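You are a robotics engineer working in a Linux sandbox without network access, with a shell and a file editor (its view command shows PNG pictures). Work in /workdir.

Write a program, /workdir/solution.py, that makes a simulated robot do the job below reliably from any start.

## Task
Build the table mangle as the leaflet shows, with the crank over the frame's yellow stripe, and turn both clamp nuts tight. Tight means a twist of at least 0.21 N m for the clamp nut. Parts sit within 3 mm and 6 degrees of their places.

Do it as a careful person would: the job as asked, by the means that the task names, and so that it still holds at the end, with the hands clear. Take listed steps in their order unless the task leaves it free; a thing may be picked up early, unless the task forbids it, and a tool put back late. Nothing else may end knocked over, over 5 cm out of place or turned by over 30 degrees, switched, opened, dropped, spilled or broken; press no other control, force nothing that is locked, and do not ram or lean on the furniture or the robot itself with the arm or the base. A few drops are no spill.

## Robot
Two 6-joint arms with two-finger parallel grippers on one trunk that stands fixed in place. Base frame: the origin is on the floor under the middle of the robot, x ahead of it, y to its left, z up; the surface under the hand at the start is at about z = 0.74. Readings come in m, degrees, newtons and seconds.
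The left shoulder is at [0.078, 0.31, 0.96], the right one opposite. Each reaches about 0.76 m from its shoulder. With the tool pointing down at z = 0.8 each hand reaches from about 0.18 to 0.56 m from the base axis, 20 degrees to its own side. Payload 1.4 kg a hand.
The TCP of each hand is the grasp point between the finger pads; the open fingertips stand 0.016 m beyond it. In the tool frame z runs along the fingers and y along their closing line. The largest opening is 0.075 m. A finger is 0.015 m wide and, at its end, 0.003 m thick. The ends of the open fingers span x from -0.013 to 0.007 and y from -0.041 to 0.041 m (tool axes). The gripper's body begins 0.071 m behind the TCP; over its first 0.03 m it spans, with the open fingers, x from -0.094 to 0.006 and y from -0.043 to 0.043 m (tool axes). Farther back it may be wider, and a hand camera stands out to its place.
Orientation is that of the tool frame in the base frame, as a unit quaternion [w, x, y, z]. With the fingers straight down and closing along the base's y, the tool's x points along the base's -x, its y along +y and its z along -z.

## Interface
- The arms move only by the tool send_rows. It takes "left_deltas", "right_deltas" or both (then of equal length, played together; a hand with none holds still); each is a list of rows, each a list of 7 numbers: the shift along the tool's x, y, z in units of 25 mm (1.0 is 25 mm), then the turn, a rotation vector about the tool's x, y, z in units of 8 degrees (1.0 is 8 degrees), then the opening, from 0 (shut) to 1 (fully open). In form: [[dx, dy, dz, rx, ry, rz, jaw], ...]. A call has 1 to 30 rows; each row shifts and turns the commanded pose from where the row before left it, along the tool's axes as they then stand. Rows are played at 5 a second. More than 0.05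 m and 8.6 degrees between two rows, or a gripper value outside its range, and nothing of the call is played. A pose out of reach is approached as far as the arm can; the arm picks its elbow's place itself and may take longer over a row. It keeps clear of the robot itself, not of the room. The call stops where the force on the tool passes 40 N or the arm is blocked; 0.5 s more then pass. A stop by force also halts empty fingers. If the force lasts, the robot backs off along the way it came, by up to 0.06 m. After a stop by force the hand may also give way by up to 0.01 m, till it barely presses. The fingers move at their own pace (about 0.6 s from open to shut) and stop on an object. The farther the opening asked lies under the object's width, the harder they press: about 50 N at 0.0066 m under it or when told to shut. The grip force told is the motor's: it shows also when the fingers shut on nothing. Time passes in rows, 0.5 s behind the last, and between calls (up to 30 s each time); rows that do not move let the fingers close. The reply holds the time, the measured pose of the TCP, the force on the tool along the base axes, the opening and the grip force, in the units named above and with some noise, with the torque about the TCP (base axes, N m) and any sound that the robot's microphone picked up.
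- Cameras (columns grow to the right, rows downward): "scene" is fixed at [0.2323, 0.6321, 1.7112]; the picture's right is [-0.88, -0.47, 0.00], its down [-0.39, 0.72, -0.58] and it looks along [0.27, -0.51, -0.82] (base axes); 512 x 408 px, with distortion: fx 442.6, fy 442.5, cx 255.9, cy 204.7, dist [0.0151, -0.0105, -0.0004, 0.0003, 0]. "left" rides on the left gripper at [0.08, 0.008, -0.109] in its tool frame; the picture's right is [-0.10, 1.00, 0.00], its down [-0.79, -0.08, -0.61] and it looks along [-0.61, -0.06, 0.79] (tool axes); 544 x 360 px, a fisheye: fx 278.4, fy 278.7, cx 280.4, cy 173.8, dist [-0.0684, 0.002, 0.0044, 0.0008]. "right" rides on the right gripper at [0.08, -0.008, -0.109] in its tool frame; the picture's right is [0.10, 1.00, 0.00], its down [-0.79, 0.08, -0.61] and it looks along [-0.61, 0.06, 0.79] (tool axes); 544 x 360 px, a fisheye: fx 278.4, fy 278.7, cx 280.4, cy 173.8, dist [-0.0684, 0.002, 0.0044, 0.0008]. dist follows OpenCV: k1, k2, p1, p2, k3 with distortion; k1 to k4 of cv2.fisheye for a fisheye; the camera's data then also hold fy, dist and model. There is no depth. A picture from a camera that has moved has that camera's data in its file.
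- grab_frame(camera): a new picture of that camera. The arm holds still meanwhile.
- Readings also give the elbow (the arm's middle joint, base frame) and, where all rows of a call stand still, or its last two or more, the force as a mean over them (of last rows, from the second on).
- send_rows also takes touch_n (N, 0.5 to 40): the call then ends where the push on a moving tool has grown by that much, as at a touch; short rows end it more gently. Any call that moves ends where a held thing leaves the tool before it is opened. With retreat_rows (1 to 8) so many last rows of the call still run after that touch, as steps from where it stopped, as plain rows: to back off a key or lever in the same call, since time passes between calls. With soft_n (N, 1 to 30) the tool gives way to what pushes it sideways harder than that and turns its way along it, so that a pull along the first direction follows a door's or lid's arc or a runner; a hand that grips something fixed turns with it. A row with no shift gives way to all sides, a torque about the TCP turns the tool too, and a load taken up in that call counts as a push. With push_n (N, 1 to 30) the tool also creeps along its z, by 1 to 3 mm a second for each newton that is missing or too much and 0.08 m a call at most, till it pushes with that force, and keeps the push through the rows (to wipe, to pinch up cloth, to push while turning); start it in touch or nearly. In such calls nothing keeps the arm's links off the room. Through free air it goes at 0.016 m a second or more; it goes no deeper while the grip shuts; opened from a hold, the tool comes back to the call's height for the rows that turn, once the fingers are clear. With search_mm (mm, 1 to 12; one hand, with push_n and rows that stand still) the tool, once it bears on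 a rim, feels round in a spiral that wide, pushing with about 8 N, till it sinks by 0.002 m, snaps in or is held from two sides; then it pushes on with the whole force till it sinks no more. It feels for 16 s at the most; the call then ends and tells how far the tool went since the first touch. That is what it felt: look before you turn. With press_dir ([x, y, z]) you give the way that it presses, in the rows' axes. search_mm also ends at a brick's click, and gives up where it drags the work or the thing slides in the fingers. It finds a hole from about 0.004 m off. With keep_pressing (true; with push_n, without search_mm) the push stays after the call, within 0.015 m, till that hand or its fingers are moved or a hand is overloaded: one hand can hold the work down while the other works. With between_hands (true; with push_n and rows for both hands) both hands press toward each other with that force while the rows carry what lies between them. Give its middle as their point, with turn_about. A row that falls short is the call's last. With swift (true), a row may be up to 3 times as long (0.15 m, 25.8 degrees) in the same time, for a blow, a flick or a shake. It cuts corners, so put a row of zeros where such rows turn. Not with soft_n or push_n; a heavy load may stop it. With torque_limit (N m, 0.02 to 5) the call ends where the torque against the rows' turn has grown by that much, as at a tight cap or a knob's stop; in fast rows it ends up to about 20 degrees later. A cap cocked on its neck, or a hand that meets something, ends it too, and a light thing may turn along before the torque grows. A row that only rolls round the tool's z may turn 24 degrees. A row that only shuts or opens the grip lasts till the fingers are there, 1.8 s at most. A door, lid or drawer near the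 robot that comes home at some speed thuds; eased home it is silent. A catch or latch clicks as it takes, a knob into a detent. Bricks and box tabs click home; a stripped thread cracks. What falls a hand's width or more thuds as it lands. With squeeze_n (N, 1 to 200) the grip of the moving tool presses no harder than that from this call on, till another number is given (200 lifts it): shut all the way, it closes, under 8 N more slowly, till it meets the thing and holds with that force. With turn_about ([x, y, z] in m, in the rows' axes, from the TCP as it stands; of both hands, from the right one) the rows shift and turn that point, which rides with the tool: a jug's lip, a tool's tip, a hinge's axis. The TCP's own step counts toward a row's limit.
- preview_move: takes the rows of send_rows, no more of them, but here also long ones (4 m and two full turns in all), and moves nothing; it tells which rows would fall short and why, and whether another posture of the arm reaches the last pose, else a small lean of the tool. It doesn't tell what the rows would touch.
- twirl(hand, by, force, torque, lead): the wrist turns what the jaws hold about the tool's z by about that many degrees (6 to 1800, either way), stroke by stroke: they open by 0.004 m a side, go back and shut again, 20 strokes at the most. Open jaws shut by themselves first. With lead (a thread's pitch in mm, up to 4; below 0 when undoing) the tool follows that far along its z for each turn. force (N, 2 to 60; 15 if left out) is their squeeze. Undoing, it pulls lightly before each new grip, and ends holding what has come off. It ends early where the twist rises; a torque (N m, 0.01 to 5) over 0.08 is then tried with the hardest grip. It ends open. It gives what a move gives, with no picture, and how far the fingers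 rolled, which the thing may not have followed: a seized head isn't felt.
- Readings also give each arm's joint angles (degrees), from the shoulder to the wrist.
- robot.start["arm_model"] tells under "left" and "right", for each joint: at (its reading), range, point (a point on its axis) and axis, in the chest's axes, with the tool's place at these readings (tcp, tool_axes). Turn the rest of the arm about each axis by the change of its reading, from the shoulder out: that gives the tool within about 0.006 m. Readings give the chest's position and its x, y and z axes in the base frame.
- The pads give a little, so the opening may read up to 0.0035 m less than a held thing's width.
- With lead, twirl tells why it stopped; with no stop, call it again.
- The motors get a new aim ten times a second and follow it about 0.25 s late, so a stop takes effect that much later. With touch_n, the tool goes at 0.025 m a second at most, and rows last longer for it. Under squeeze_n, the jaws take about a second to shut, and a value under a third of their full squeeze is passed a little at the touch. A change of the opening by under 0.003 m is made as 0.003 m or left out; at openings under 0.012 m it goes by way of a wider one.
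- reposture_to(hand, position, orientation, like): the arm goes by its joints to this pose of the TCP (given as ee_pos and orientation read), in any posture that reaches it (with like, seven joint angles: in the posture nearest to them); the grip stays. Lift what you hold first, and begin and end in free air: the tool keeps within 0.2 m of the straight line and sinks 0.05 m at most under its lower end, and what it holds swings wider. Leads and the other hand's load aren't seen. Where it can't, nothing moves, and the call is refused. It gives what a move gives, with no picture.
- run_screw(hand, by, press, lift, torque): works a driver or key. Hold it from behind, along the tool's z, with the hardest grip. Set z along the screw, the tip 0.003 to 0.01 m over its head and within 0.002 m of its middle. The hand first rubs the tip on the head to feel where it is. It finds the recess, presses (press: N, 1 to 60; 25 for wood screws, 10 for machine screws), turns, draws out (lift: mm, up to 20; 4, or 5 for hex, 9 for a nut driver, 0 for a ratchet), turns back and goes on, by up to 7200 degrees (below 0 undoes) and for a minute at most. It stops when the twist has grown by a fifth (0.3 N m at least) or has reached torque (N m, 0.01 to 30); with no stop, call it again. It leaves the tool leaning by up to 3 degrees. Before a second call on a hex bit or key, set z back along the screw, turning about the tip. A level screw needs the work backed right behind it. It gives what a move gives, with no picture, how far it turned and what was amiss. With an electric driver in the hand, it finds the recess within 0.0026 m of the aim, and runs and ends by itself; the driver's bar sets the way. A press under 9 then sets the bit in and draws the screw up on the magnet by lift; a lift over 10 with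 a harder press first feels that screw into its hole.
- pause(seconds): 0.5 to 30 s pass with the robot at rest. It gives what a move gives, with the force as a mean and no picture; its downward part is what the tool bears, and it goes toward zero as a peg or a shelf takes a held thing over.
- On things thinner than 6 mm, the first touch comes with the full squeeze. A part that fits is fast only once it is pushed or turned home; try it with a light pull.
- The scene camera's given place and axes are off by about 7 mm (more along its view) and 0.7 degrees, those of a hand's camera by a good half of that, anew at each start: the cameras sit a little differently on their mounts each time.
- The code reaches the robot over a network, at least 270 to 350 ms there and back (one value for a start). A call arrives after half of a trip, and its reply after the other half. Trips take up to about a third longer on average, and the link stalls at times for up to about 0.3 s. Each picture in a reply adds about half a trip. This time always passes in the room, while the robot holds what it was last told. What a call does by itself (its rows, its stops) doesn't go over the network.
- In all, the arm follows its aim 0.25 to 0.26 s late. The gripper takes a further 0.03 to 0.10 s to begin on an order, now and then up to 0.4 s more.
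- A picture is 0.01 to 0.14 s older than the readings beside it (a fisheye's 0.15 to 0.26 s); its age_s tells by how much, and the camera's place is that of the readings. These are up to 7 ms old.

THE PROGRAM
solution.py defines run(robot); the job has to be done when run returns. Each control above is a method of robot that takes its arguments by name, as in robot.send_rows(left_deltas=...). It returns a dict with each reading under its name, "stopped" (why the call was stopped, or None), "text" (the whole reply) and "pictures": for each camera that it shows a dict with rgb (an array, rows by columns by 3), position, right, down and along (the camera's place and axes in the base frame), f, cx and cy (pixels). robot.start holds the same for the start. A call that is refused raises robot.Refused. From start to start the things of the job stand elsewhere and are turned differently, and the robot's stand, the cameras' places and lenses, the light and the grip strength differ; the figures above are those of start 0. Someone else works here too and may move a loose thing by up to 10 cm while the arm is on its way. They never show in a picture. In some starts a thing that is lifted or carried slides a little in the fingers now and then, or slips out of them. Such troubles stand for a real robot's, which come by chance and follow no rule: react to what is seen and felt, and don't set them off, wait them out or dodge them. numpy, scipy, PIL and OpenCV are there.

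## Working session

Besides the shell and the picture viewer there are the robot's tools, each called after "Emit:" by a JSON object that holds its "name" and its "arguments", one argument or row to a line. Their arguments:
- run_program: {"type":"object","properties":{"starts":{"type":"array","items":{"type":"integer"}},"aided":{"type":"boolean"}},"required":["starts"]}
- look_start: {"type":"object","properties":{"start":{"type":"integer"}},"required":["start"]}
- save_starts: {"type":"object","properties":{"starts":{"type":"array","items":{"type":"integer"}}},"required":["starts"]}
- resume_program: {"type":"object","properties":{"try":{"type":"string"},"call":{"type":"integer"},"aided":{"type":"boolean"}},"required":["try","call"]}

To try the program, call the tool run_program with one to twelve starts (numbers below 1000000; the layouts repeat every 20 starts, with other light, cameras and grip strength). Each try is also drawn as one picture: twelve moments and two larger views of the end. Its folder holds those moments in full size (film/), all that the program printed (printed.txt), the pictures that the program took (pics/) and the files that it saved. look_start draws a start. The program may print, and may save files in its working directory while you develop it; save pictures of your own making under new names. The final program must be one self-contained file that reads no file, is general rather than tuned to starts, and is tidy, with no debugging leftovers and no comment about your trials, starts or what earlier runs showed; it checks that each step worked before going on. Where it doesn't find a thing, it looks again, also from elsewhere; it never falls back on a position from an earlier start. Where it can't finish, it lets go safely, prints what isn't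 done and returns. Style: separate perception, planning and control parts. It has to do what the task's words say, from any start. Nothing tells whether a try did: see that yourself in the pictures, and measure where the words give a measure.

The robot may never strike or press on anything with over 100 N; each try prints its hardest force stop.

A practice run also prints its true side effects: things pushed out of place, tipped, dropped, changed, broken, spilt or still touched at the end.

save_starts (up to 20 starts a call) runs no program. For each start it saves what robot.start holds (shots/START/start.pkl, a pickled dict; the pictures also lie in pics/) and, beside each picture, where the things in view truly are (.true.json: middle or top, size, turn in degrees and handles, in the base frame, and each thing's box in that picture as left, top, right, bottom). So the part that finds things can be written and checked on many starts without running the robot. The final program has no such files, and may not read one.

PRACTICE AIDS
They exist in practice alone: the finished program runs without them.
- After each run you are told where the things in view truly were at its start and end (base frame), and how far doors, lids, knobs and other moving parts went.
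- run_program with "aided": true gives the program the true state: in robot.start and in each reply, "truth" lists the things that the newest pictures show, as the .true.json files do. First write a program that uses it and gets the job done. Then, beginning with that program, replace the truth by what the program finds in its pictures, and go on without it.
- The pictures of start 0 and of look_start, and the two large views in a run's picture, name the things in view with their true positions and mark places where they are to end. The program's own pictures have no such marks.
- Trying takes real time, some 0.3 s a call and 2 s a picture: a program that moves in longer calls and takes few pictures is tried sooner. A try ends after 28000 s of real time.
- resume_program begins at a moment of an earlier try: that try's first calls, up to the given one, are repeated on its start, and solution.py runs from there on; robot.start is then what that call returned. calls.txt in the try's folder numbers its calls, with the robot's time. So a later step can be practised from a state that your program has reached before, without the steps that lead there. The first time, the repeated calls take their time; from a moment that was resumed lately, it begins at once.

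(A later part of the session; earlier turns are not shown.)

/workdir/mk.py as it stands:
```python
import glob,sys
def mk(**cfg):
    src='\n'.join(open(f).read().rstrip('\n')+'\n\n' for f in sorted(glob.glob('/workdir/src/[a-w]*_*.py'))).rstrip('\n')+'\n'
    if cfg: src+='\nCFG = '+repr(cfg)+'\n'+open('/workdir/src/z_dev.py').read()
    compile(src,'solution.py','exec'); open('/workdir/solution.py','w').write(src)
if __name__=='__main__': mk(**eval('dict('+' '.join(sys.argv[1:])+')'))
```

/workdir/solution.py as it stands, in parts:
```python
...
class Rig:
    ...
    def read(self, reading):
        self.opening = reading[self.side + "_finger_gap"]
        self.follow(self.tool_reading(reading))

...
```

```bash
cd /workdir && sed -n 1,330p src/j_job.py
```

```text
# ======================================================================================
# The job
# ======================================================================================

# Where the left camera looks from, and its tool's yaw and tilt; the right one mirrors them.
SURVEY_VIEWS = [((0.22, 0.30, 1.12), -35, -5), ((0.27, 0.12, 1.11), -10, 0), ((0.33, 0.24, 1.11), -85, -10),
                ((0.44, 0.38, 1.07), -70, 10), ((0.26, 0.30, 1.10), 45, -5), ((0.20, 0.38, 1.12), 0, -10)]
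AT_REST = np.array([28, 0, 86, 78, 0, 0.0])
PATIENCE = 7
HAUL_FORCE, RUB_FORCE = 13, 3
RUB_RADII = np.array([1.5, 4.5, 6, 7.5, 9, 10.5, 12]) * MM
TIGHT = 0.30


def ends_of(kind):
    """The points of a part by which its place is judged."""
    sides = (PAN_EDGE, -PAN_EDGE) if kind is PAN else (0,)
    return np.array([(end * kind.ends, side, 0) for end in BOTH for side in sides])


def seat_tolerance(kind):
    """A part that has missed its seat rests at the height of the entry; one well under that is in."""
    return np.clip((kind.entry - kind.seats[0][2, 3]) / 2, 3.3 * MM, 5 * MM)


class Job:
    def __init__(self, robot):
        belief = Belief()
        self.arms = [Arm(belief, side, robot.start) for side in SIDES]
        self.drive, self.sight = Drive(robot, self.arms), Sight(robot, belief, self.arms)
        self.frame_placed, self.surveys, self.random = False, 0, np.random.default_rng(0)
        self.taken = []

    # ---- what is where ----------------------------------------------------------------

    @property
    def frame(self):
        return self.sight.frame

    def parts(self, *kinds):
        return [thing for thing in self.sight.things if thing.kind.proper in kinds]

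    def loose(self):
        """The parts that are still to be fitted, in the leaflet's order."""
        return [part for kind in STEPS for part in self.parts(kind) if part.parent is not self.frame]

    def room(self, *without):
        bodies = [thing.body for thing in self.sight.things if thing not in without and not thing.lost]
        return Room(self.sight.ground, bodies + [(UNSEEN, np.eye(4))] * self.frame.lost, self.taken)

    def seat_room(self, kind, F):
        """The frame at F with the parts that go in before this kind."""
        before = STEPS[:STEPS.index(kind)]
        return Room(self.sight.ground, [(FRAME.shape, F)] + [(k.shape, F @ seat) for k in before for seat in k.seats])

    def share_out_seats(self, F):
        for kind in STEPS:
            parts = sorted(self.parts(kind), key=lambda part: part.pose()[1, 3])
            for part, seat in zip(parts, sorted(kind.seats, key=lambda seat: (F @ seat)[1, 3] - 0.5 * (F @ seat)[0, 3])):
                part.seat = seat

    # ---- moving about -----------------------------------------------------------------

    def other(self, arm):
        return self.arms[1 - self.arms.index(arm)]

    def nearer_arm(self, T):
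        return self.arms[int(T[1, 3] < 0)]

    def room_for(self, arm, *without):
        other = self.other(arm)
        bodies = hand_bodies(other.side, other.hand.pose(), other.opening) + link_bodies(other, other.joints.q)
        return self.room(arm.held, *without).plus(bodies)

    def path_to(self, arm, H):
        load = arm.held and (arm.held.kind.shape, arm.held.T)
        goal = arm.joints_for(H)
        return joint_room(goal) > 0.5 and plan_path(arm, self.room_for(arm), goal, max(arm.opening, arm.jaw), load)

    def travel(self, arm, H, settle=False):
        """Goes to a pose round whatever is in the way."""
        path = self.path_to(arm, H) or self.withdraw(self.other(arm)) and self.path_to(arm, H)
        if not path:
            raise Setback(f"no way for the {arm.side} arm")
        self.drive.follow(arm, path, settle)

    def withdraw(self, arm):
        """Takes an idle arm out of the way. Returns whether it has moved."""
        rest = arm.tool_at(AT_REST * [SIDES[arm.side], 1, 1, 1, 1, 1])
        path = gap(arm.hand.pose(), rest)[0] > 0.08 and not arm.held and self.path_to(arm, rest)
        if path:
            self.drive.follow(arm, path)
        return bool(path)

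    def rise(self, arm, height):
        self.drive.move(arm, arm.line(shift(z=height) @ arm.hand.pose(), 0.012))

    def turn_to(self, arm, thing, skip=0, T=None):
        """Takes a camera to where it has a good view of a thing. Returns whether it got there."""
        T = thing.pose() if T is None else T
        for H in vantages(arm, thing.kind.shape, T, self.room_for(arm, thing))[skip:skip + 4]:
            path = self.path_to(arm, H)
            if path:
                self.drive.follow(arm, path)
                return True
        return False

    def overview(self):
        """Pictures of the whole table by both hands, from other places each time."""
        pictures = []
        for arm in self.arms:
            self.withdraw(self.other(arm))
            arm.jaw, mirror = 0.05, SIDES[arm.side]
            for (x, y, z), yaw, tilt in SURVEY_VIEWS:
                yaw += self.random.uniform(-12, 12) * bool(self.surveys)
                H = camera_at(arm, (x, mirror * y, z), mirror * yaw, tilt)
                path = H is not None and self.path_to(arm, H)
                if path:
                    self.drive.follow(arm, path)
                    pictures.append(self.sight.look(arm, fingers=True))
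        self.surveys += 1
        return pictures

    def close_ups(self, thing, T):
        """Pictures of a thing, should it be at T, from two places by the nearer hand."""
        arm = self.nearer_arm(T)
        self.withdraw(self.other(arm))
        return [self.sight.look(arm) for skip in (0, 6) if self.turn_to(arm, thing, skip, T)]

    def survey(self):
        """Looks for whatever is missing, and takes a closer look at what is in doubt."""
        pictures = self.overview()
        for part in self.sight.missing():
            if part.fell_from is not None:
                pictures += self.close_ups(part, shift(z=TABLE + 0.03 - part.fell_from[2, 3]) @ part.fell_from)
        doubts = self.sight.take_stock(pictures)
        for thing, poses in doubts.items():
            pictures += [picture for T in poses for picture in self.close_ups(thing, T)]
        if doubts:
            for thing in doubts:
                thing.lost = True
            self.sight.take_stock(pictures)

    # ---- taking and leaving parts -----------------------------------------------------

    def look_around(self, arm, thing, wider):
        """Looks for a thing from other places than the present one. Returns whether it is there."""
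        return any(self.turn_to(arm, thing, skip) and self.sight.spot(self.sight.look(arm), thing, wider)
                   for skip in (0, 5))

    def check_frame(self):
        """Makes sure of where the frame stands, from where there is a good view of it."""
        arm = self.nearer_arm(self.frame.T)
        self.withdraw(self.other(arm))
        for skip, doubt in ((0, 0), (3, 12)):
            self.frame.loosen(lying(FRAME, self.frame.T, doubt, doubt / 3))
            if self.turn_to(arm, self.frame, skip):
                self.sight.frame_misses = 1
                self.sight.look(arm)
            if not self.sight.frame_misses:
                return
        self.frame.lost = True
        self.frame_placed = any(thing.parent is self.frame for thing in self.sight.things)
        raise Setback("the frame isn't where it was")

    def mind_frame(self, misses=2):
        if self.sight.frame_misses >= misses:
            raise Setback("the frame seems to have moved")

    def take(self, part, transfer):
        kind, before, arm, planned = part.kind, part.pose(), transfer.rig, transfer.take
        hold = inv(upright(kind, before)) @ planned
        part.tried.append((arm, transfer.hold))
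        self.withdraw(self.other(arm))
        arm.jaw, arm.hold = kind.width + PLAY_TO_TAKE, transfer.hold
        self.travel(arm, shift(z=HOVER) @ planned, settle=True)
        if not self.sight.inspect(self.sight.look(arm), part, lying(kind, before, 6, 6)):
            part.lost = not self.look_around(arm, part, lying(kind, before, 8, 8))
            if part.lost:
                raise Setback(f"a {kind.name} isn't where it was")
            self.travel(arm, shift(z=HOVER) @ planned, settle=True)
        H = upright(kind, part.pose()) @ hold
        if part.kind is not kind or np.any(np.greater(gap(H, planned), (0.008, 10))):
            raise Setback(f"a {kind.name} has moved")
        self.drive.move(arm, arm.line(H, 0.006, shift(z=HOVER) @ H), settle=True)
        self.drive.align(arm, H, np.zeros((1, 3)), 1.3 * MM)
        if gap(arm.hand.pose(), H)[0] > 4 * MM:
            raise Setback(f"the fingers didn't get round a {kind.name}")
        self.drive.set_jaws({arm: 0.0}, squeeze_n=kind.squeeze)
        if arm.opening < kind.width / 2:
            part.lost = True
            part.not_at.append((kind, part.pose()))
        if abs(arm.opening - kind.width + MM) > 4 * MM:
            raise Setback(f"the fingers didn't close on a {kind.name}")
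        part.hand_over(arm.hand, np.zeros((6, 6)))
        part.T[1, 3], part.fell_from = 0, None
        part.loosen(self.grip_doubt(part, 0.6, 1.5))
        arm.held = part
        self.rise(arm, HOVER)
        self.check_held(arm)

    @staticmethod
    def grip_doubt(part, millimetres, degrees):
        return in_own_axes(part.kind, part.T[:3, :3].T, spread(millimetres, degrees))

    def check_held(self, arm, watcher=None, strict=True):
        """Sees how the part sits in the fingers."""
        part = arm.held
        part.loosen(self.grip_doubt(part, 0.25, 0.3))
        if not arm.holds():
            raise Setback(f"a {part.kind.name} slipped out")
        for eye in (arm, watcher) if watcher else (arm,):
            score = self.sight.spot(self.sight.look(eye), part, self.grip_doubt(part, 4, 7))
            if score == 0 and strict and eye is arm:
                raise Setback(f"a {part.kind.name} has shifted in the fingers")

    def let_go(self, arm, parent, rise):
        part = arm.held
        self.drive.relax(arm)
        arm.held = None
        self.drive.set_jaws({arm: part.kind.width + PLAY_TO_LEAVE})
        T = part.pose()
        part.put(parent, inv(parent.pose()) @ T if parent else T,
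                 in_own_axes(part.kind, np.eye(3), spread(1.5, np.array([2, 1, 1]) if part.kind.ends > 0.05 else 2.5)))
        self.rise(arm, rise)

    def set_down(self, arm, transfer):
        """Leaves the part on the table."""
        part, spot = arm.held, transfer.site.T
        self.travel(arm, shift(z=HOVER) @ transfer.leave)
        self.check_held(arm, strict=False)
        T = seated(part.kind, transfer.leave @ part.T, spot)
        T[2, 3] += TABLE - apply(T, part.kind.shape.corners)[:, 2].min()
        self.lower(arm, T @ inv(part.T))
        if part.pose()[2, 3] - T[2, 3] > 6 * MM and len(self.taken) < 6:
            self.taken.append((part.kind.shape, T))
            self.rise(arm, HOVER)
            raise Setback(f"something lies where a {part.kind.name} was to be set down")
        self.let_go(arm, None, HOVER)
        part.kind, T = settled(part.kind, part.pose())
        part.put(None, T, lying(part.kind, T, 2, 3))
        if not self.sight.inspect(self.sight.look(arm), part, lying(part.kind, T, 6, 8)):
            part.lost, part.fell_from = True, T

    def put_aside(self, arm):
        """Leaves what the hand holds on the nearest free spot."""
        part = arm.held
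        transfer = way_down(arm, part.kind, arm.hold, self.room(part), part.pose()[:3, 3])
        if not transfer:
            raise Setback(f"no place for a {part.kind.name}")
        self.withdraw(self.other(arm))
        self.set_down(arm, transfer)

    def lower(self, arm, H):
        """Goes straight down to H, and a little further so that the part bears lightly."""
        height = arm.hand.pose()[2, 3] - H[2, 3]
        qs = arm.line(shift(z=-3 * MM) @ H, 0.004, shift(z=height) @ H)
        bearing = np.clip(np.arange(len(qs))[::-1] / 3, 0, 1)
        orders = [arm.order_for(q, bearing=share) for q, share in zip(qs, bearing)]
        self.drive.bear(arm, dithered(orders) + fading(orders[-1], 8, 2.0))

    def rest_on(self, arm, top):
        """Sets the part down lightly on what it meets at about the tool's pose `top`."""
        touch, press = arm.order_for(arm.aim(shift(z=-1.5 * MM) @ top)), arm.order_for(arm.aim(top), -RUB_FORCE * UP)
        self.drive.bear(arm, [*np.linspace(arm.order, touch, 4)[1:], *dithered(np.linspace(touch, press, 5)[1:]),
                              *fading(press, 3, 2.0)])

    def rub(self, arm, top, radii, settle=False):
        """Rubs the part round on what it rests on. Friction keeps it well inside the ordered radii."""
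        middle, push, spiral = (top @ arm.held.T)[:3, 3], -RUB_FORCE * UP, []
        for radius, angle in zip(np.linspace(*radii, 12), np.arange(12) * 30 + radii[0] / MM * 240):
            sway = pose(rz(radius / 0.0065 * math.sin(math.radians(1.6 * angle))), radius * rz(angle)[0] + middle)
            spiral.append(arm.order_for(arm.aim(sway @ shift(*-middle) @ top), push))
        self.drive.bear(arm, dithered(spiral) + (fading(arm.order_for(arm.aim(top), push), 6, 2.0) if settle else []))

    def slide_down(self, arm, H):
        """Lowers a part that has entered its seat to H, in stages. Returns False where it catches."""
        def height():
            return arm.hand.pose()[2, 3] - H[2, 3]

        for stage in np.linspace(height(), 3 * MM, int((height() + 0.02) / 0.03) + 1)[1:]:
            qs = arm.line(shift(z=stage) @ H, 0.003, shift(z=height()) @ H)
            self.drive.bear(arm, dithered([arm.order_for(q) for q in qs]) + fading(arm.order_for(qs[-1]), 6, 2.0))
            if height() > stage + 6 * MM:
                self.rub(arm, shift(z=stage) @ H, (4 * MM, 3 * MM), settle=True)
            if height() > stage + 6 * MM:
                return False
        self.rest_on(arm, H)
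        self.rub(arm, H, (4 * MM, 3 * MM), settle=True)
        return True

    def offset_from_seat(self, part):
        """How far each end of the part is from its place: sideways and upward."""
        T = inv(self.frame.pose()) @ part.pose()
        miss = apply(T, ends_of(part.kind)) - apply(seated(part.kind, T, part.seat), ends_of(part.kind))
        return np.linalg.norm(miss[:, :2], axis=1).max(), miss[:, 2].max()

    def bring_over(self, arm, transfer, watcher):
        """Lines the part up just above where it goes in. Returns the tool's pose with it seated."""
        part, kind = arm.held, arm.held.kind
        for tolerance in (1.2 * MM, 2.5 * MM, 2.5 * MM):
            self.check_held(arm, watcher)
            self.mind_frame()
            H = seated(kind, transfer.leave @ part.T, self.frame.pose() @ part.seat) @ inv(part.T)
            over = shift(z=kind.entry - part.seat[2, 3] + 3.5 * MM) @ H
            if not self.drive.align(arm, over, apply(part.T, ends_of(kind)), tolerance):
                break
        return H

    def feel_in(self, arm, H):
        """Rubs the part on the rim of its seat and follows it down. Returns whether it went in."""
        part = arm.held
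        ends, rim = apply(part.T, ends_of(part.kind)), shift(z=part.kind.entry - part.seat[2, 3]) @ H
        self.rest_on(arm, rim)
        for radii in (*zip(RUB_RADII, RUB_RADII[1:]), (RUB_RADII[-1], 3 * MM), None):
            miss = apply(arm.hand.pose(), ends) - apply(rim, ends)
            if np.linalg.norm(miss[:, :2], axis=1).max() > 9 * MM:
                break
            if miss[:, 2].max() < -2.5 * MM and miss[:, 2].mean() < -3.5 * MM:
                return self.slide_down(arm, shift(*miss.mean(0) * [0.6, 0.6, 0]) @ H)
            if radii:
                self.rub(arm, rim, radii)
        return False

    def lean_on(self, arm, H, force):
        """Pushes sideways from H, bearing down a little. Returns where the held part comes to rest."""
        order = arm.order_for(arm.aim(H), force - RUB_FORCE * UP)
        self.drive.bear(arm, dithered(np.linspace(arm.order, order, 7)[1:]) + fading(order, 6, 2.0))
        return arm.held.pose()[:3, 3]
```

```bash
cd /workdir && sed -n 331,660p src/j_job.py
```

```text
    def lay_in(self, arm, transfer):
        """Sets the pan's near edge into the recess, centres it there by feel and lets it tip in."""
        pan, F = arm.held, self.frame.pose()
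        along, inward = F[:3, 0], F[:3, 1] * np.sign(F[0, 1])
        self.travel(arm, shift(z=transfer.site.rise) @ transfer.leave, settle=True)
        self.check_held(arm)
        self.mind_frame()
        H = shift(*7 * MM * inward) @ seated(PAN, transfer.leave @ pan.T, transfer.site.T) @ inv(pan.T)
        self.drive.align(arm, shift(z=9 * MM) @ H, apply(pan.T, ends_of(PAN)), 2.5 * MM)
        self.rest_on(arm, H)
        if arm.hand.pose()[2, 3] - H[2, 3] > 7.5 * MM:
            raise Setback("the drip pan rests on something")
        stops = [self.lean_on(arm, shift(*way * 6 * MM * along) @ H, way * 5 * along) @ along for way in (1, -1, 1)]
        middle = np.mean(stops[1:]) - (H @ pan.T)[:3, 3] @ along
        if not 2 * MM < stops[2] - stops[1] < 13 * MM:
            raise Setback("the drip pan doesn't go in")
        H = shift(*middle * along) @ H
        self.drive.move(arm, arm.line(shift(z=2.5 * MM) @ H, 0.003), settle=True)
        H = shift(*-7 * MM * inward) @ H
        if not any((self.lean_on(arm, H, -force * inward) - (H @ pan.T)[:3, 3]) @ inward < 0.5 * MM for force in (4, 6, 8)):
            raise Setback("the drip pan doesn't come up to its rim")
        self.drive.relax(arm)
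        arm.held = None
        self.drive.set_jaws({arm: FULL_OPENING})
        pan.put(self.frame, pan.seat, lying(PAN, pan.seat, 1.5, 1))
        self.rise(arm, 0.04)

    def insert(self, arm, transfer):
        """Lowers the part into its seat. If a long one catches, the other hand comes to watch."""
        part, kind = arm.held, arm.held.kind
        above, watcher = shift(z=transfer.site.rise) @ transfer.leave, None
        off_posts = shift(*0.08 * part.seat[1, 3] * self.frame.pose()[:3, 1] * (kind is BOARD)) @ above
        self.travel(arm, off_posts if self.path_to(arm, off_posts) else above, settle=True)
        for attempt in range(4):
            if attempt and not kind.small and self.turn_to(self.other(arm), part, skip=attempt - 1):
                watcher = self.other(arm)
            if self.feel_in(arm, self.bring_over(arm, transfer, watcher)):
                self.check_held(arm, watcher)
                sideways, height = self.offset_from_seat(part)
                if sideways < 3.5 * MM and height < kind.drop:
                    return self.let_go(arm, self.frame, transfer.site.rise + 0.015)
            self.frame.loosen(lying(FRAME, self.frame.T, 0.5, 0.2))
            self.drive.move(arm, dithered(arm.line(above, 0.004)), settle=True)
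        raise Setback(f"a {kind.name} doesn't go in")

    def confirm(self, arm, part):
        """Sees that a part which was let go sits in its seat. Otherwise it counts as loose again."""
        wider = in_own_axes(part.kind, np.eye(3), spread(4, 4))
        tolerance, against = seat_tolerance(part.kind), 0
        for skip in (None, 0, 5):
            if skip is None or self.turn_to(arm, part, skip):
                picture = self.sight.look(arm)
                with part.belief.on_trial():
                    score, offset = self.sight.spot(picture, part, wider) or 0, max(self.offset_from_seat(part))
                if offset < tolerance and score > 0.9 * against:
                    return self.sight.spot(picture, part, wider)
                against = max(against, score * (offset > tolerance + 0.5 * MM))
        part.lost, part.fell_from = not self.sight.spot(picture, part, wider), part.pose()
        part.hand_over(None, wider / 16)
        raise Setback(f"a {part.kind.name} doesn't sit in its place")

    # ---- the nuts ---------------------------------------------------------------------

    def round_nut(self, arm, nut, tilt, yaws, push=0.0):
        """Orders that take the tool through these yaws on a nut, which keeps to its stud."""
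        centre = apply(self.frame.pose(), [*nut.seat[:2, 3], max(nut.T[2, 3], NUT_HOME) + 4.5 * MM])
        return [arm.order_for(arm.aim(hold_at(centre, tilt, yaw)), -push * UP) for yaw in yaws]

    def grip_nut(self, arm, nut, tilt, yaws, squeeze):
        """Swings the open fingers through the yaws and shuts them on the nut."""
        orders = self.round_nut(arm, nut, tilt, yaws)
        self.drive.bear(arm, orders + fading(orders[-1], 4, 2.0))
        self.drive.set_jaws({arm: 0.0}, squeeze_n=squeeze)
        if abs(arm.opening - NUT.width) > 3 * MM:
            raise Setback("the fingers didn't close on a clamp nut")

    def leave_nut(self, arm):
        self.drive.relax(arm)
        self.drive.set_jaws({arm: NUT.width + PLAY_TO_TAKE})

    def wrench(self, arm, nut, tilt, yaws, idle):
        """Turns the gripped nut on by small steps. Returns the last yaw and whether it is tight."""
        yaw, twists = yaws[0], [0.0, 0.0]
        while yaw > yaws[-1] and min(twists[-2:]) < TIGHT:
            step = 15 if max(twists[-2:]) < 0.08 else np.clip((TIGHT - twists[-1]) / 0.03, 2, 8)
            yaw = max(yaw - step, yaws[-1])
            self.drive.bear(arm, self.round_nut(arm, nut, tilt, [yaw] * 2, push=1))
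            twists.append(self.drive.twist(arm) - idle)
        return yaw, min(twists[-2:]) >= TIGHT

    def tighten(self, nut):
        """Runs a nut down its stud with a light grip, and pulls it tight with a hard one."""
        centre = apply(self.frame.pose(), [*nut.seat[:2, 3], NUT_HOME + 4.5 * MM])
        arm, tilt, yaws = max(((arm, tilt, stroke(arm, centre, tilt, self.room(nut)))
                               for tilt in (20, 30, 12) for arm in self.arms), key=lambda way: min(len(way[2]), 22))
        if len(yaws) < 8:
            raise Setback("no room to turn a clamp nut")
        self.withdraw(self.other(arm))
        arm.jaw = NUT.width + PLAY_TO_TAKE
        self.travel(arm, hold_at(centre + 0.03 * UP, tilt, yaws[0]), settle=True)
        self.see_nut(arm, nut)
        self.drive.move(arm, arm.line(hold_at(centre + (nut.T[2, 3] - NUT_HOME) * UP, tilt, yaws[0]), 0.006))
        yaw, idle, tight = yaws[0], [0.04], False
        for count in range(1, 12 * 48 // len(yaws)):
            running, nut.stiff = nut.T[2, 3] > NUT_HOME + 1.3 * MM and not nut.stiff, True
            self.grip_nut(arm, nut, tilt, [back for back in yaws[::-1] if back >= yaw], 18 if running else 200)
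            if running:
                self.drive.bear(arm, self.round_nut(arm, nut, tilt, yaws[:1] + yaws + yaws[-1:], push=2.5))
                yaw, idle = yaws[-1], idle + [self.drive.twist(arm)]
                nut.stiff = idle[-1] > 0.15
            else:
                yaw, tight = self.wrench(arm, nut, tilt, yaws, np.clip(np.median(idle), 0.02, 0.1))
                nut.stiff = False
            self.leave_nut(arm)
            nut.T = shift(z=-NUT_PITCH * (yaws[0] - yaw) / 360) @ nut.T
            if tight:
                break
            if count % 5 == 0:
                self.see_nut(arm, nut)
        self.rise(arm, 0.03)
        self.see_nut(arm, nut)
        if not tight or nut.T[2, 3] > NUT_HOME + 3 * MM:
            raise Setback("a clamp nut doesn't run down and get tight")
        nut.tight = True

    def see_nut(self, arm, nut):
        nut.loosen(in_own_axes(NUT, np.eye(3), spread(np.array([0.3, 0.3, 1.0]), 0.3)))
        self.sight.spot(self.sight.look(arm), nut)

    # ---- the frame --------------------------------------------------------------------

    def pull(self, pull):
        """Slides the frame by its wings."""
        arms = list(pull.grips)
        for arm in self.arms:
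            self.withdraw(arm)
        for arm, G in pull.grips.items():
            arm.jaw = WING_PLAY
            self.travel(arm, shift(z=HOVER) @ self.frame.pose() @ G, settle=True)
            self.sight.look(arm)
            self.mind_frame(misses=1 if gap(self.frame.pose(), pull.poses[0])[0] < 0.015 else 0)
            self.drive.move(arm, arm.line(self.frame.pose() @ G, 0.005), settle=True)
        self.drive.set_jaws({arm: 0.0 for arm in arms}, squeeze_n=200)
        if all(abs(arm.opening - 0.0135) < 4 * MM for arm in arms):
            self.haul(pull)
        self.drive.set_jaws({arm: WING_PLAY for arm in arms})
        for arm in arms:
            self.rise(arm, HOVER)
        for arm in arms:
            self.sight.look(arm)
        self.check_frame()

    def haul(self, pull):
        """Pulls back and upward, so that the force passes near the soft joints of the wrists."""
        grips = {arm: inv(self.frame.pose()) @ arm.hand.pose() for arm in pull.grips}
        poses = [T for a, b in zip(pull.poses, pull.poses[1:]) for T in (blend(a, b, 0.5), b)]
        orders = {}
        for arm, G in grips.items():
            ahead = unit(np.gradient([(F @ G)[:3, 3] for F in poses], axis=0))
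            qs = [arm.order_for(arm.aim(F @ G), HAUL_FORCE * (way + 0.7 * UP)) for F, way in zip(poses, ahead)]
            orders[arm] = list(np.linspace(arm.order, qs[0], 8)[1:]) + qs + [qs[-1]] * 3
        self.drive.play(orders)
        self.drive.relax(*grips)
        guesses = [arm.hand.pose() @ inv(G) for arm, G in grips.items()]
        T = blend(guesses[0], guesses[-1], 0.5)
        T = pose(rz(heading(T)), (*T[:2, 3], self.frame.T[2, 3]))
        self.frame.put(None, T, lying(FRAME, T, 6, 3))

    def carry(self, part, transfer):
        stood = part.kind is part.kind.proper
        self.take(part, transfer)
        self.set_down(transfer.rig, transfer)
        part.tried.pop()
        if part.lost or (stood and part.kind is not part.kind.proper):
            raise Setback(f"a {part.kind.name} doesn't stand where it was set down")

    def clear_the_way(self, pulls, parts):
        """Puts small parts where the frame won't pass and from where they can go straight in.

        Returns a part that is in the way and can't be moved, if there is one."""
        F = pulls[-1].poses[-1] if pulls else self.frame.pose()
        swept = [(FRAME.shape, T) for pull in pulls for T in pull.poses] + [(CRANK_ROOM, F)]
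        spare = Ground.distances(~Ground.footprint(swept))
        self.share_out_seats(F)
        for part in sorted(parts, key=lambda part: part.pose()[0, 3]):
            kind, built = part.kind, self.seat_room(part.kind, F)
            later = self.room(part).plus(built.obstacles + [(CRANK_ROOM, F)])
            seat = seat_site(kind, F, part.seat, built)
            straight = direct(self.arms, Site(kind, part.pose(), later), seat)
            in_the_way = Ground.lookup(spare, part.pose()[:2, 3]) < kind.shape.radius + 0.01
            if in_the_way or not straight or straight.cost > 8:
                source = Site(kind, part.pose(), self.room(part), tried=part.tried)
                route = plan_route(self.arms, source, [seat], later, swept)
                if in_the_way and not route:
                    return part
                for transfer in route[:-1] if route else ():
                    self.carry(part, transfer)
        return None

    def place_frame(self):
        movable = self.parts(BLOCK, SPRING, NUT)
        for _ in range(8):
            pulls = plan_pulls(self.arms, self.frame.pose(), self.room(self.frame, *movable))
            stuck = self.clear_the_way(pulls, movable)
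            if stuck:
                movable.remove(stuck)
            elif pulls:
                self.pull(pulls[0])
            else:
                return

    # ---- the steps --------------------------------------------------------------------

    def sources(self, part):
        """Sites for taking a part, with less and less room for the hand."""
        ways = [((), (3, 1.5)), ((), (0, 1.5)), (self.parts(*SUPPORTS), (-3, 0))]
        for without, needs in ways[2:] if separation(*part.body, *self.frame.body, 0.01) < 4 * MM else ways:
            yield Site(part.kind, part.pose(), self.room(part, *without), needs=np.array(needs) * MM, tried=part.tried)

    def route(self, part, targets):
        for source in self.sources(part):
            route = plan_route(self.arms, source, targets)
            if route:
                return route
        part.lost = True
        raise Setback(f"no way to bring a {part.kind.name}")

    def set_upright(self, part):
        """Takes a fallen part with the tool leaning one way, and leaves it with the tool leaning the other."""
        lie, room, arms = part.kind, self.room(part), [self.nearer_arm(part.pose())]
        sites = (Site(lie, tipped_up(lie, T), room, play=PLAY_TO_LEAVE, needs=(1.5 * MM, 1.5 * MM))
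                 for T in ranked(free_spots(lie, room), arms, self.arms, part.pose()[:3, 3])[:400])
        targets = list(itertools.islice((site for site in sites if site.rigs(self.arms)), 12))
        self.carry(part, self.route(part, targets)[0])

    def fit_part(self, part):
        kind = part.kind
        if max(self.offset_from_seat(part)) < seat_tolerance(kind):
            part.hand_over(self.frame, np.zeros((6, 6)))
            return self.confirm(self.nearer_arm(part.pose()), part)
        for _ in range(4):
            F = self.frame.pose()
            seat = seat_site(kind, F, part.seat, self.seat_room(kind, F), part.tried)
            route = self.route(part, [seat])
            if len(route) == 1:
                arm = route[0].rig
                self.take(part, route[0])
                (self.lay_in if kind is PAN else self.insert)(arm, route[0])
                return self.confirm(arm, part)
            self.carry(part, route[0])
        raise Setback(f"no way to bring a {kind.name}")

    def empty_hands(self):
        for arm in self.arms:
            if arm.held and not arm.holds():
                part, arm.held = arm.held, None
                part.lost, part.fell_from = True, part.pose()
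                part.put(None, part.fell_from, spread(50, 30))
            if arm.held:
                self.put_aside(arm)
            elif arm.jaw == 0:
                self.drive.relax(arm)
                self.drive.set_jaws({arm: arm.opening + PLAY_TO_TAKE})

    def next_step(self):
        """Does what comes next on the leaflet. Returns False once nothing is left."""
        self.empty_hands()
        if self.sight.missing():
            self.survey()
            if self.sight.missing():
                raise Setback("not found: " + ", ".join(thing.kind.name for thing in self.sight.missing()))
        if self.sight.frame_misses:
            self.check_frame()
        for part in self.loose():
            for _ in range(5):
                if part.kind is not part.kind.proper:
                    self.set_upright(part)
            if part.kind is not part.kind.proper:
                raise Setback(f"a {part.kind.name} can't be set upright")
        if not self.frame_placed:
            self.place_frame()
            self.frame_placed = True
        loose, slack = self.loose(), [nut for nut in self.parts(NUT) if not nut.tight]
        if loose:
            self.fit_part(loose[0])
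        elif slack:
            self.tighten(slack[0])
        return bool(loose or slack)

    def build(self):
        """Returns what went wrong if the job has to be given up, else None."""
        in_a_row = 0
        while True:
            try:
                if not self.next_step():
                    return None
                in_a_row = 0
            except Setback as setback:
                in_a_row += 1
                if in_a_row == PATIENCE:
                    return setback

    def stand_clear(self):
        """Leaves what the hands hold, if need be on what is right below, and takes them away."""
        with contextlib.suppress(Setback):
            self.empty_hands()
        for arm in self.arms:
            with contextlib.suppress(Setback):
                if arm.held:
                    H = arm.hand.pose()
                    height = apply(arm.held.pose(), arm.held.kind.shape.corners)[:, 2].min() - TABLE
                    self.drive.play({arm: [arm.order_for(q) for q in arm.line(shift(z=-height) @ H, 0.005)]}, touch_n=8)
                    self.let_go(arm, None, HOVER)
        for arm in self.arms:
            with contextlib.suppress(Setback):
                self.withdraw(arm)

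    def left_undone(self):
        return ([f"a {part.kind.name} isn't fitted" for part in self.loose()] +
                ["a clamp nut isn't tight" for nut in self.parts(NUT) if not nut.tight])


def run(robot):
    job = Job(robot)
    trouble = job.build()
    job.stand_clear()
    if trouble:
        print(f"Given up, since {trouble}. Not done: {'; '.join(job.left_undone())}.")
    else:
        print("The mangle is built and both clamp nuts are tight.")
```

```bash
cd /workdir && python mk.py && awk 'length>120{print FILENAME":"FNR": "length}' src/[a-w]*_*.py; python -m pyflakes solution.py 2>&1 | head; python - <<'E'
import re,ast
s=open('solution.py').read()
t=ast.parse(s)
names=set()
for n in ast.walk(t):
    if isinstance(n,(ast.FunctionDef,ast.ClassDef)): names.add(n.name)
for n in t.body:
    if isinstance(n,ast.Assign):
        for tg in n.targets:
            for x in ast.walk(tg):
                if isinstance(x,ast.Name): names.add(x.id)
for n in ast.walk(t):
    if isinstance(n,ast.Attribute) and isinstance(n.ctx,ast.Store): names.add(n.attr)
for n in sorted(names):
    if len(re.findall(r'\b'+n+r'\b',s))<2: print('unused',n)
E
wc -l solution.py
```

```text
src/d_shapes.py:66: 125
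src/d_shapes.py:105: 122
src/d_shapes.py:114: 122
src/d_shapes.py:128: 124
src/d_shapes.py:134: 121
src/g1_ground.py:139: 125
src/g1_ground.py:207: 123
src/g2_sight.py:138: 121
src/g2_sight.py:155: 126
src/h_planning.py:57: 121
src/h_planning.py:129: 123
src/h_planning.py:197: 122
src/h_planning.py:250: 131
src/i_control.py:67: 121
src/j_job.py:59: 121
src/j_job.py:350: 124
python3.13: No module named pyflakes
unused __len__
2749 solution.py
```

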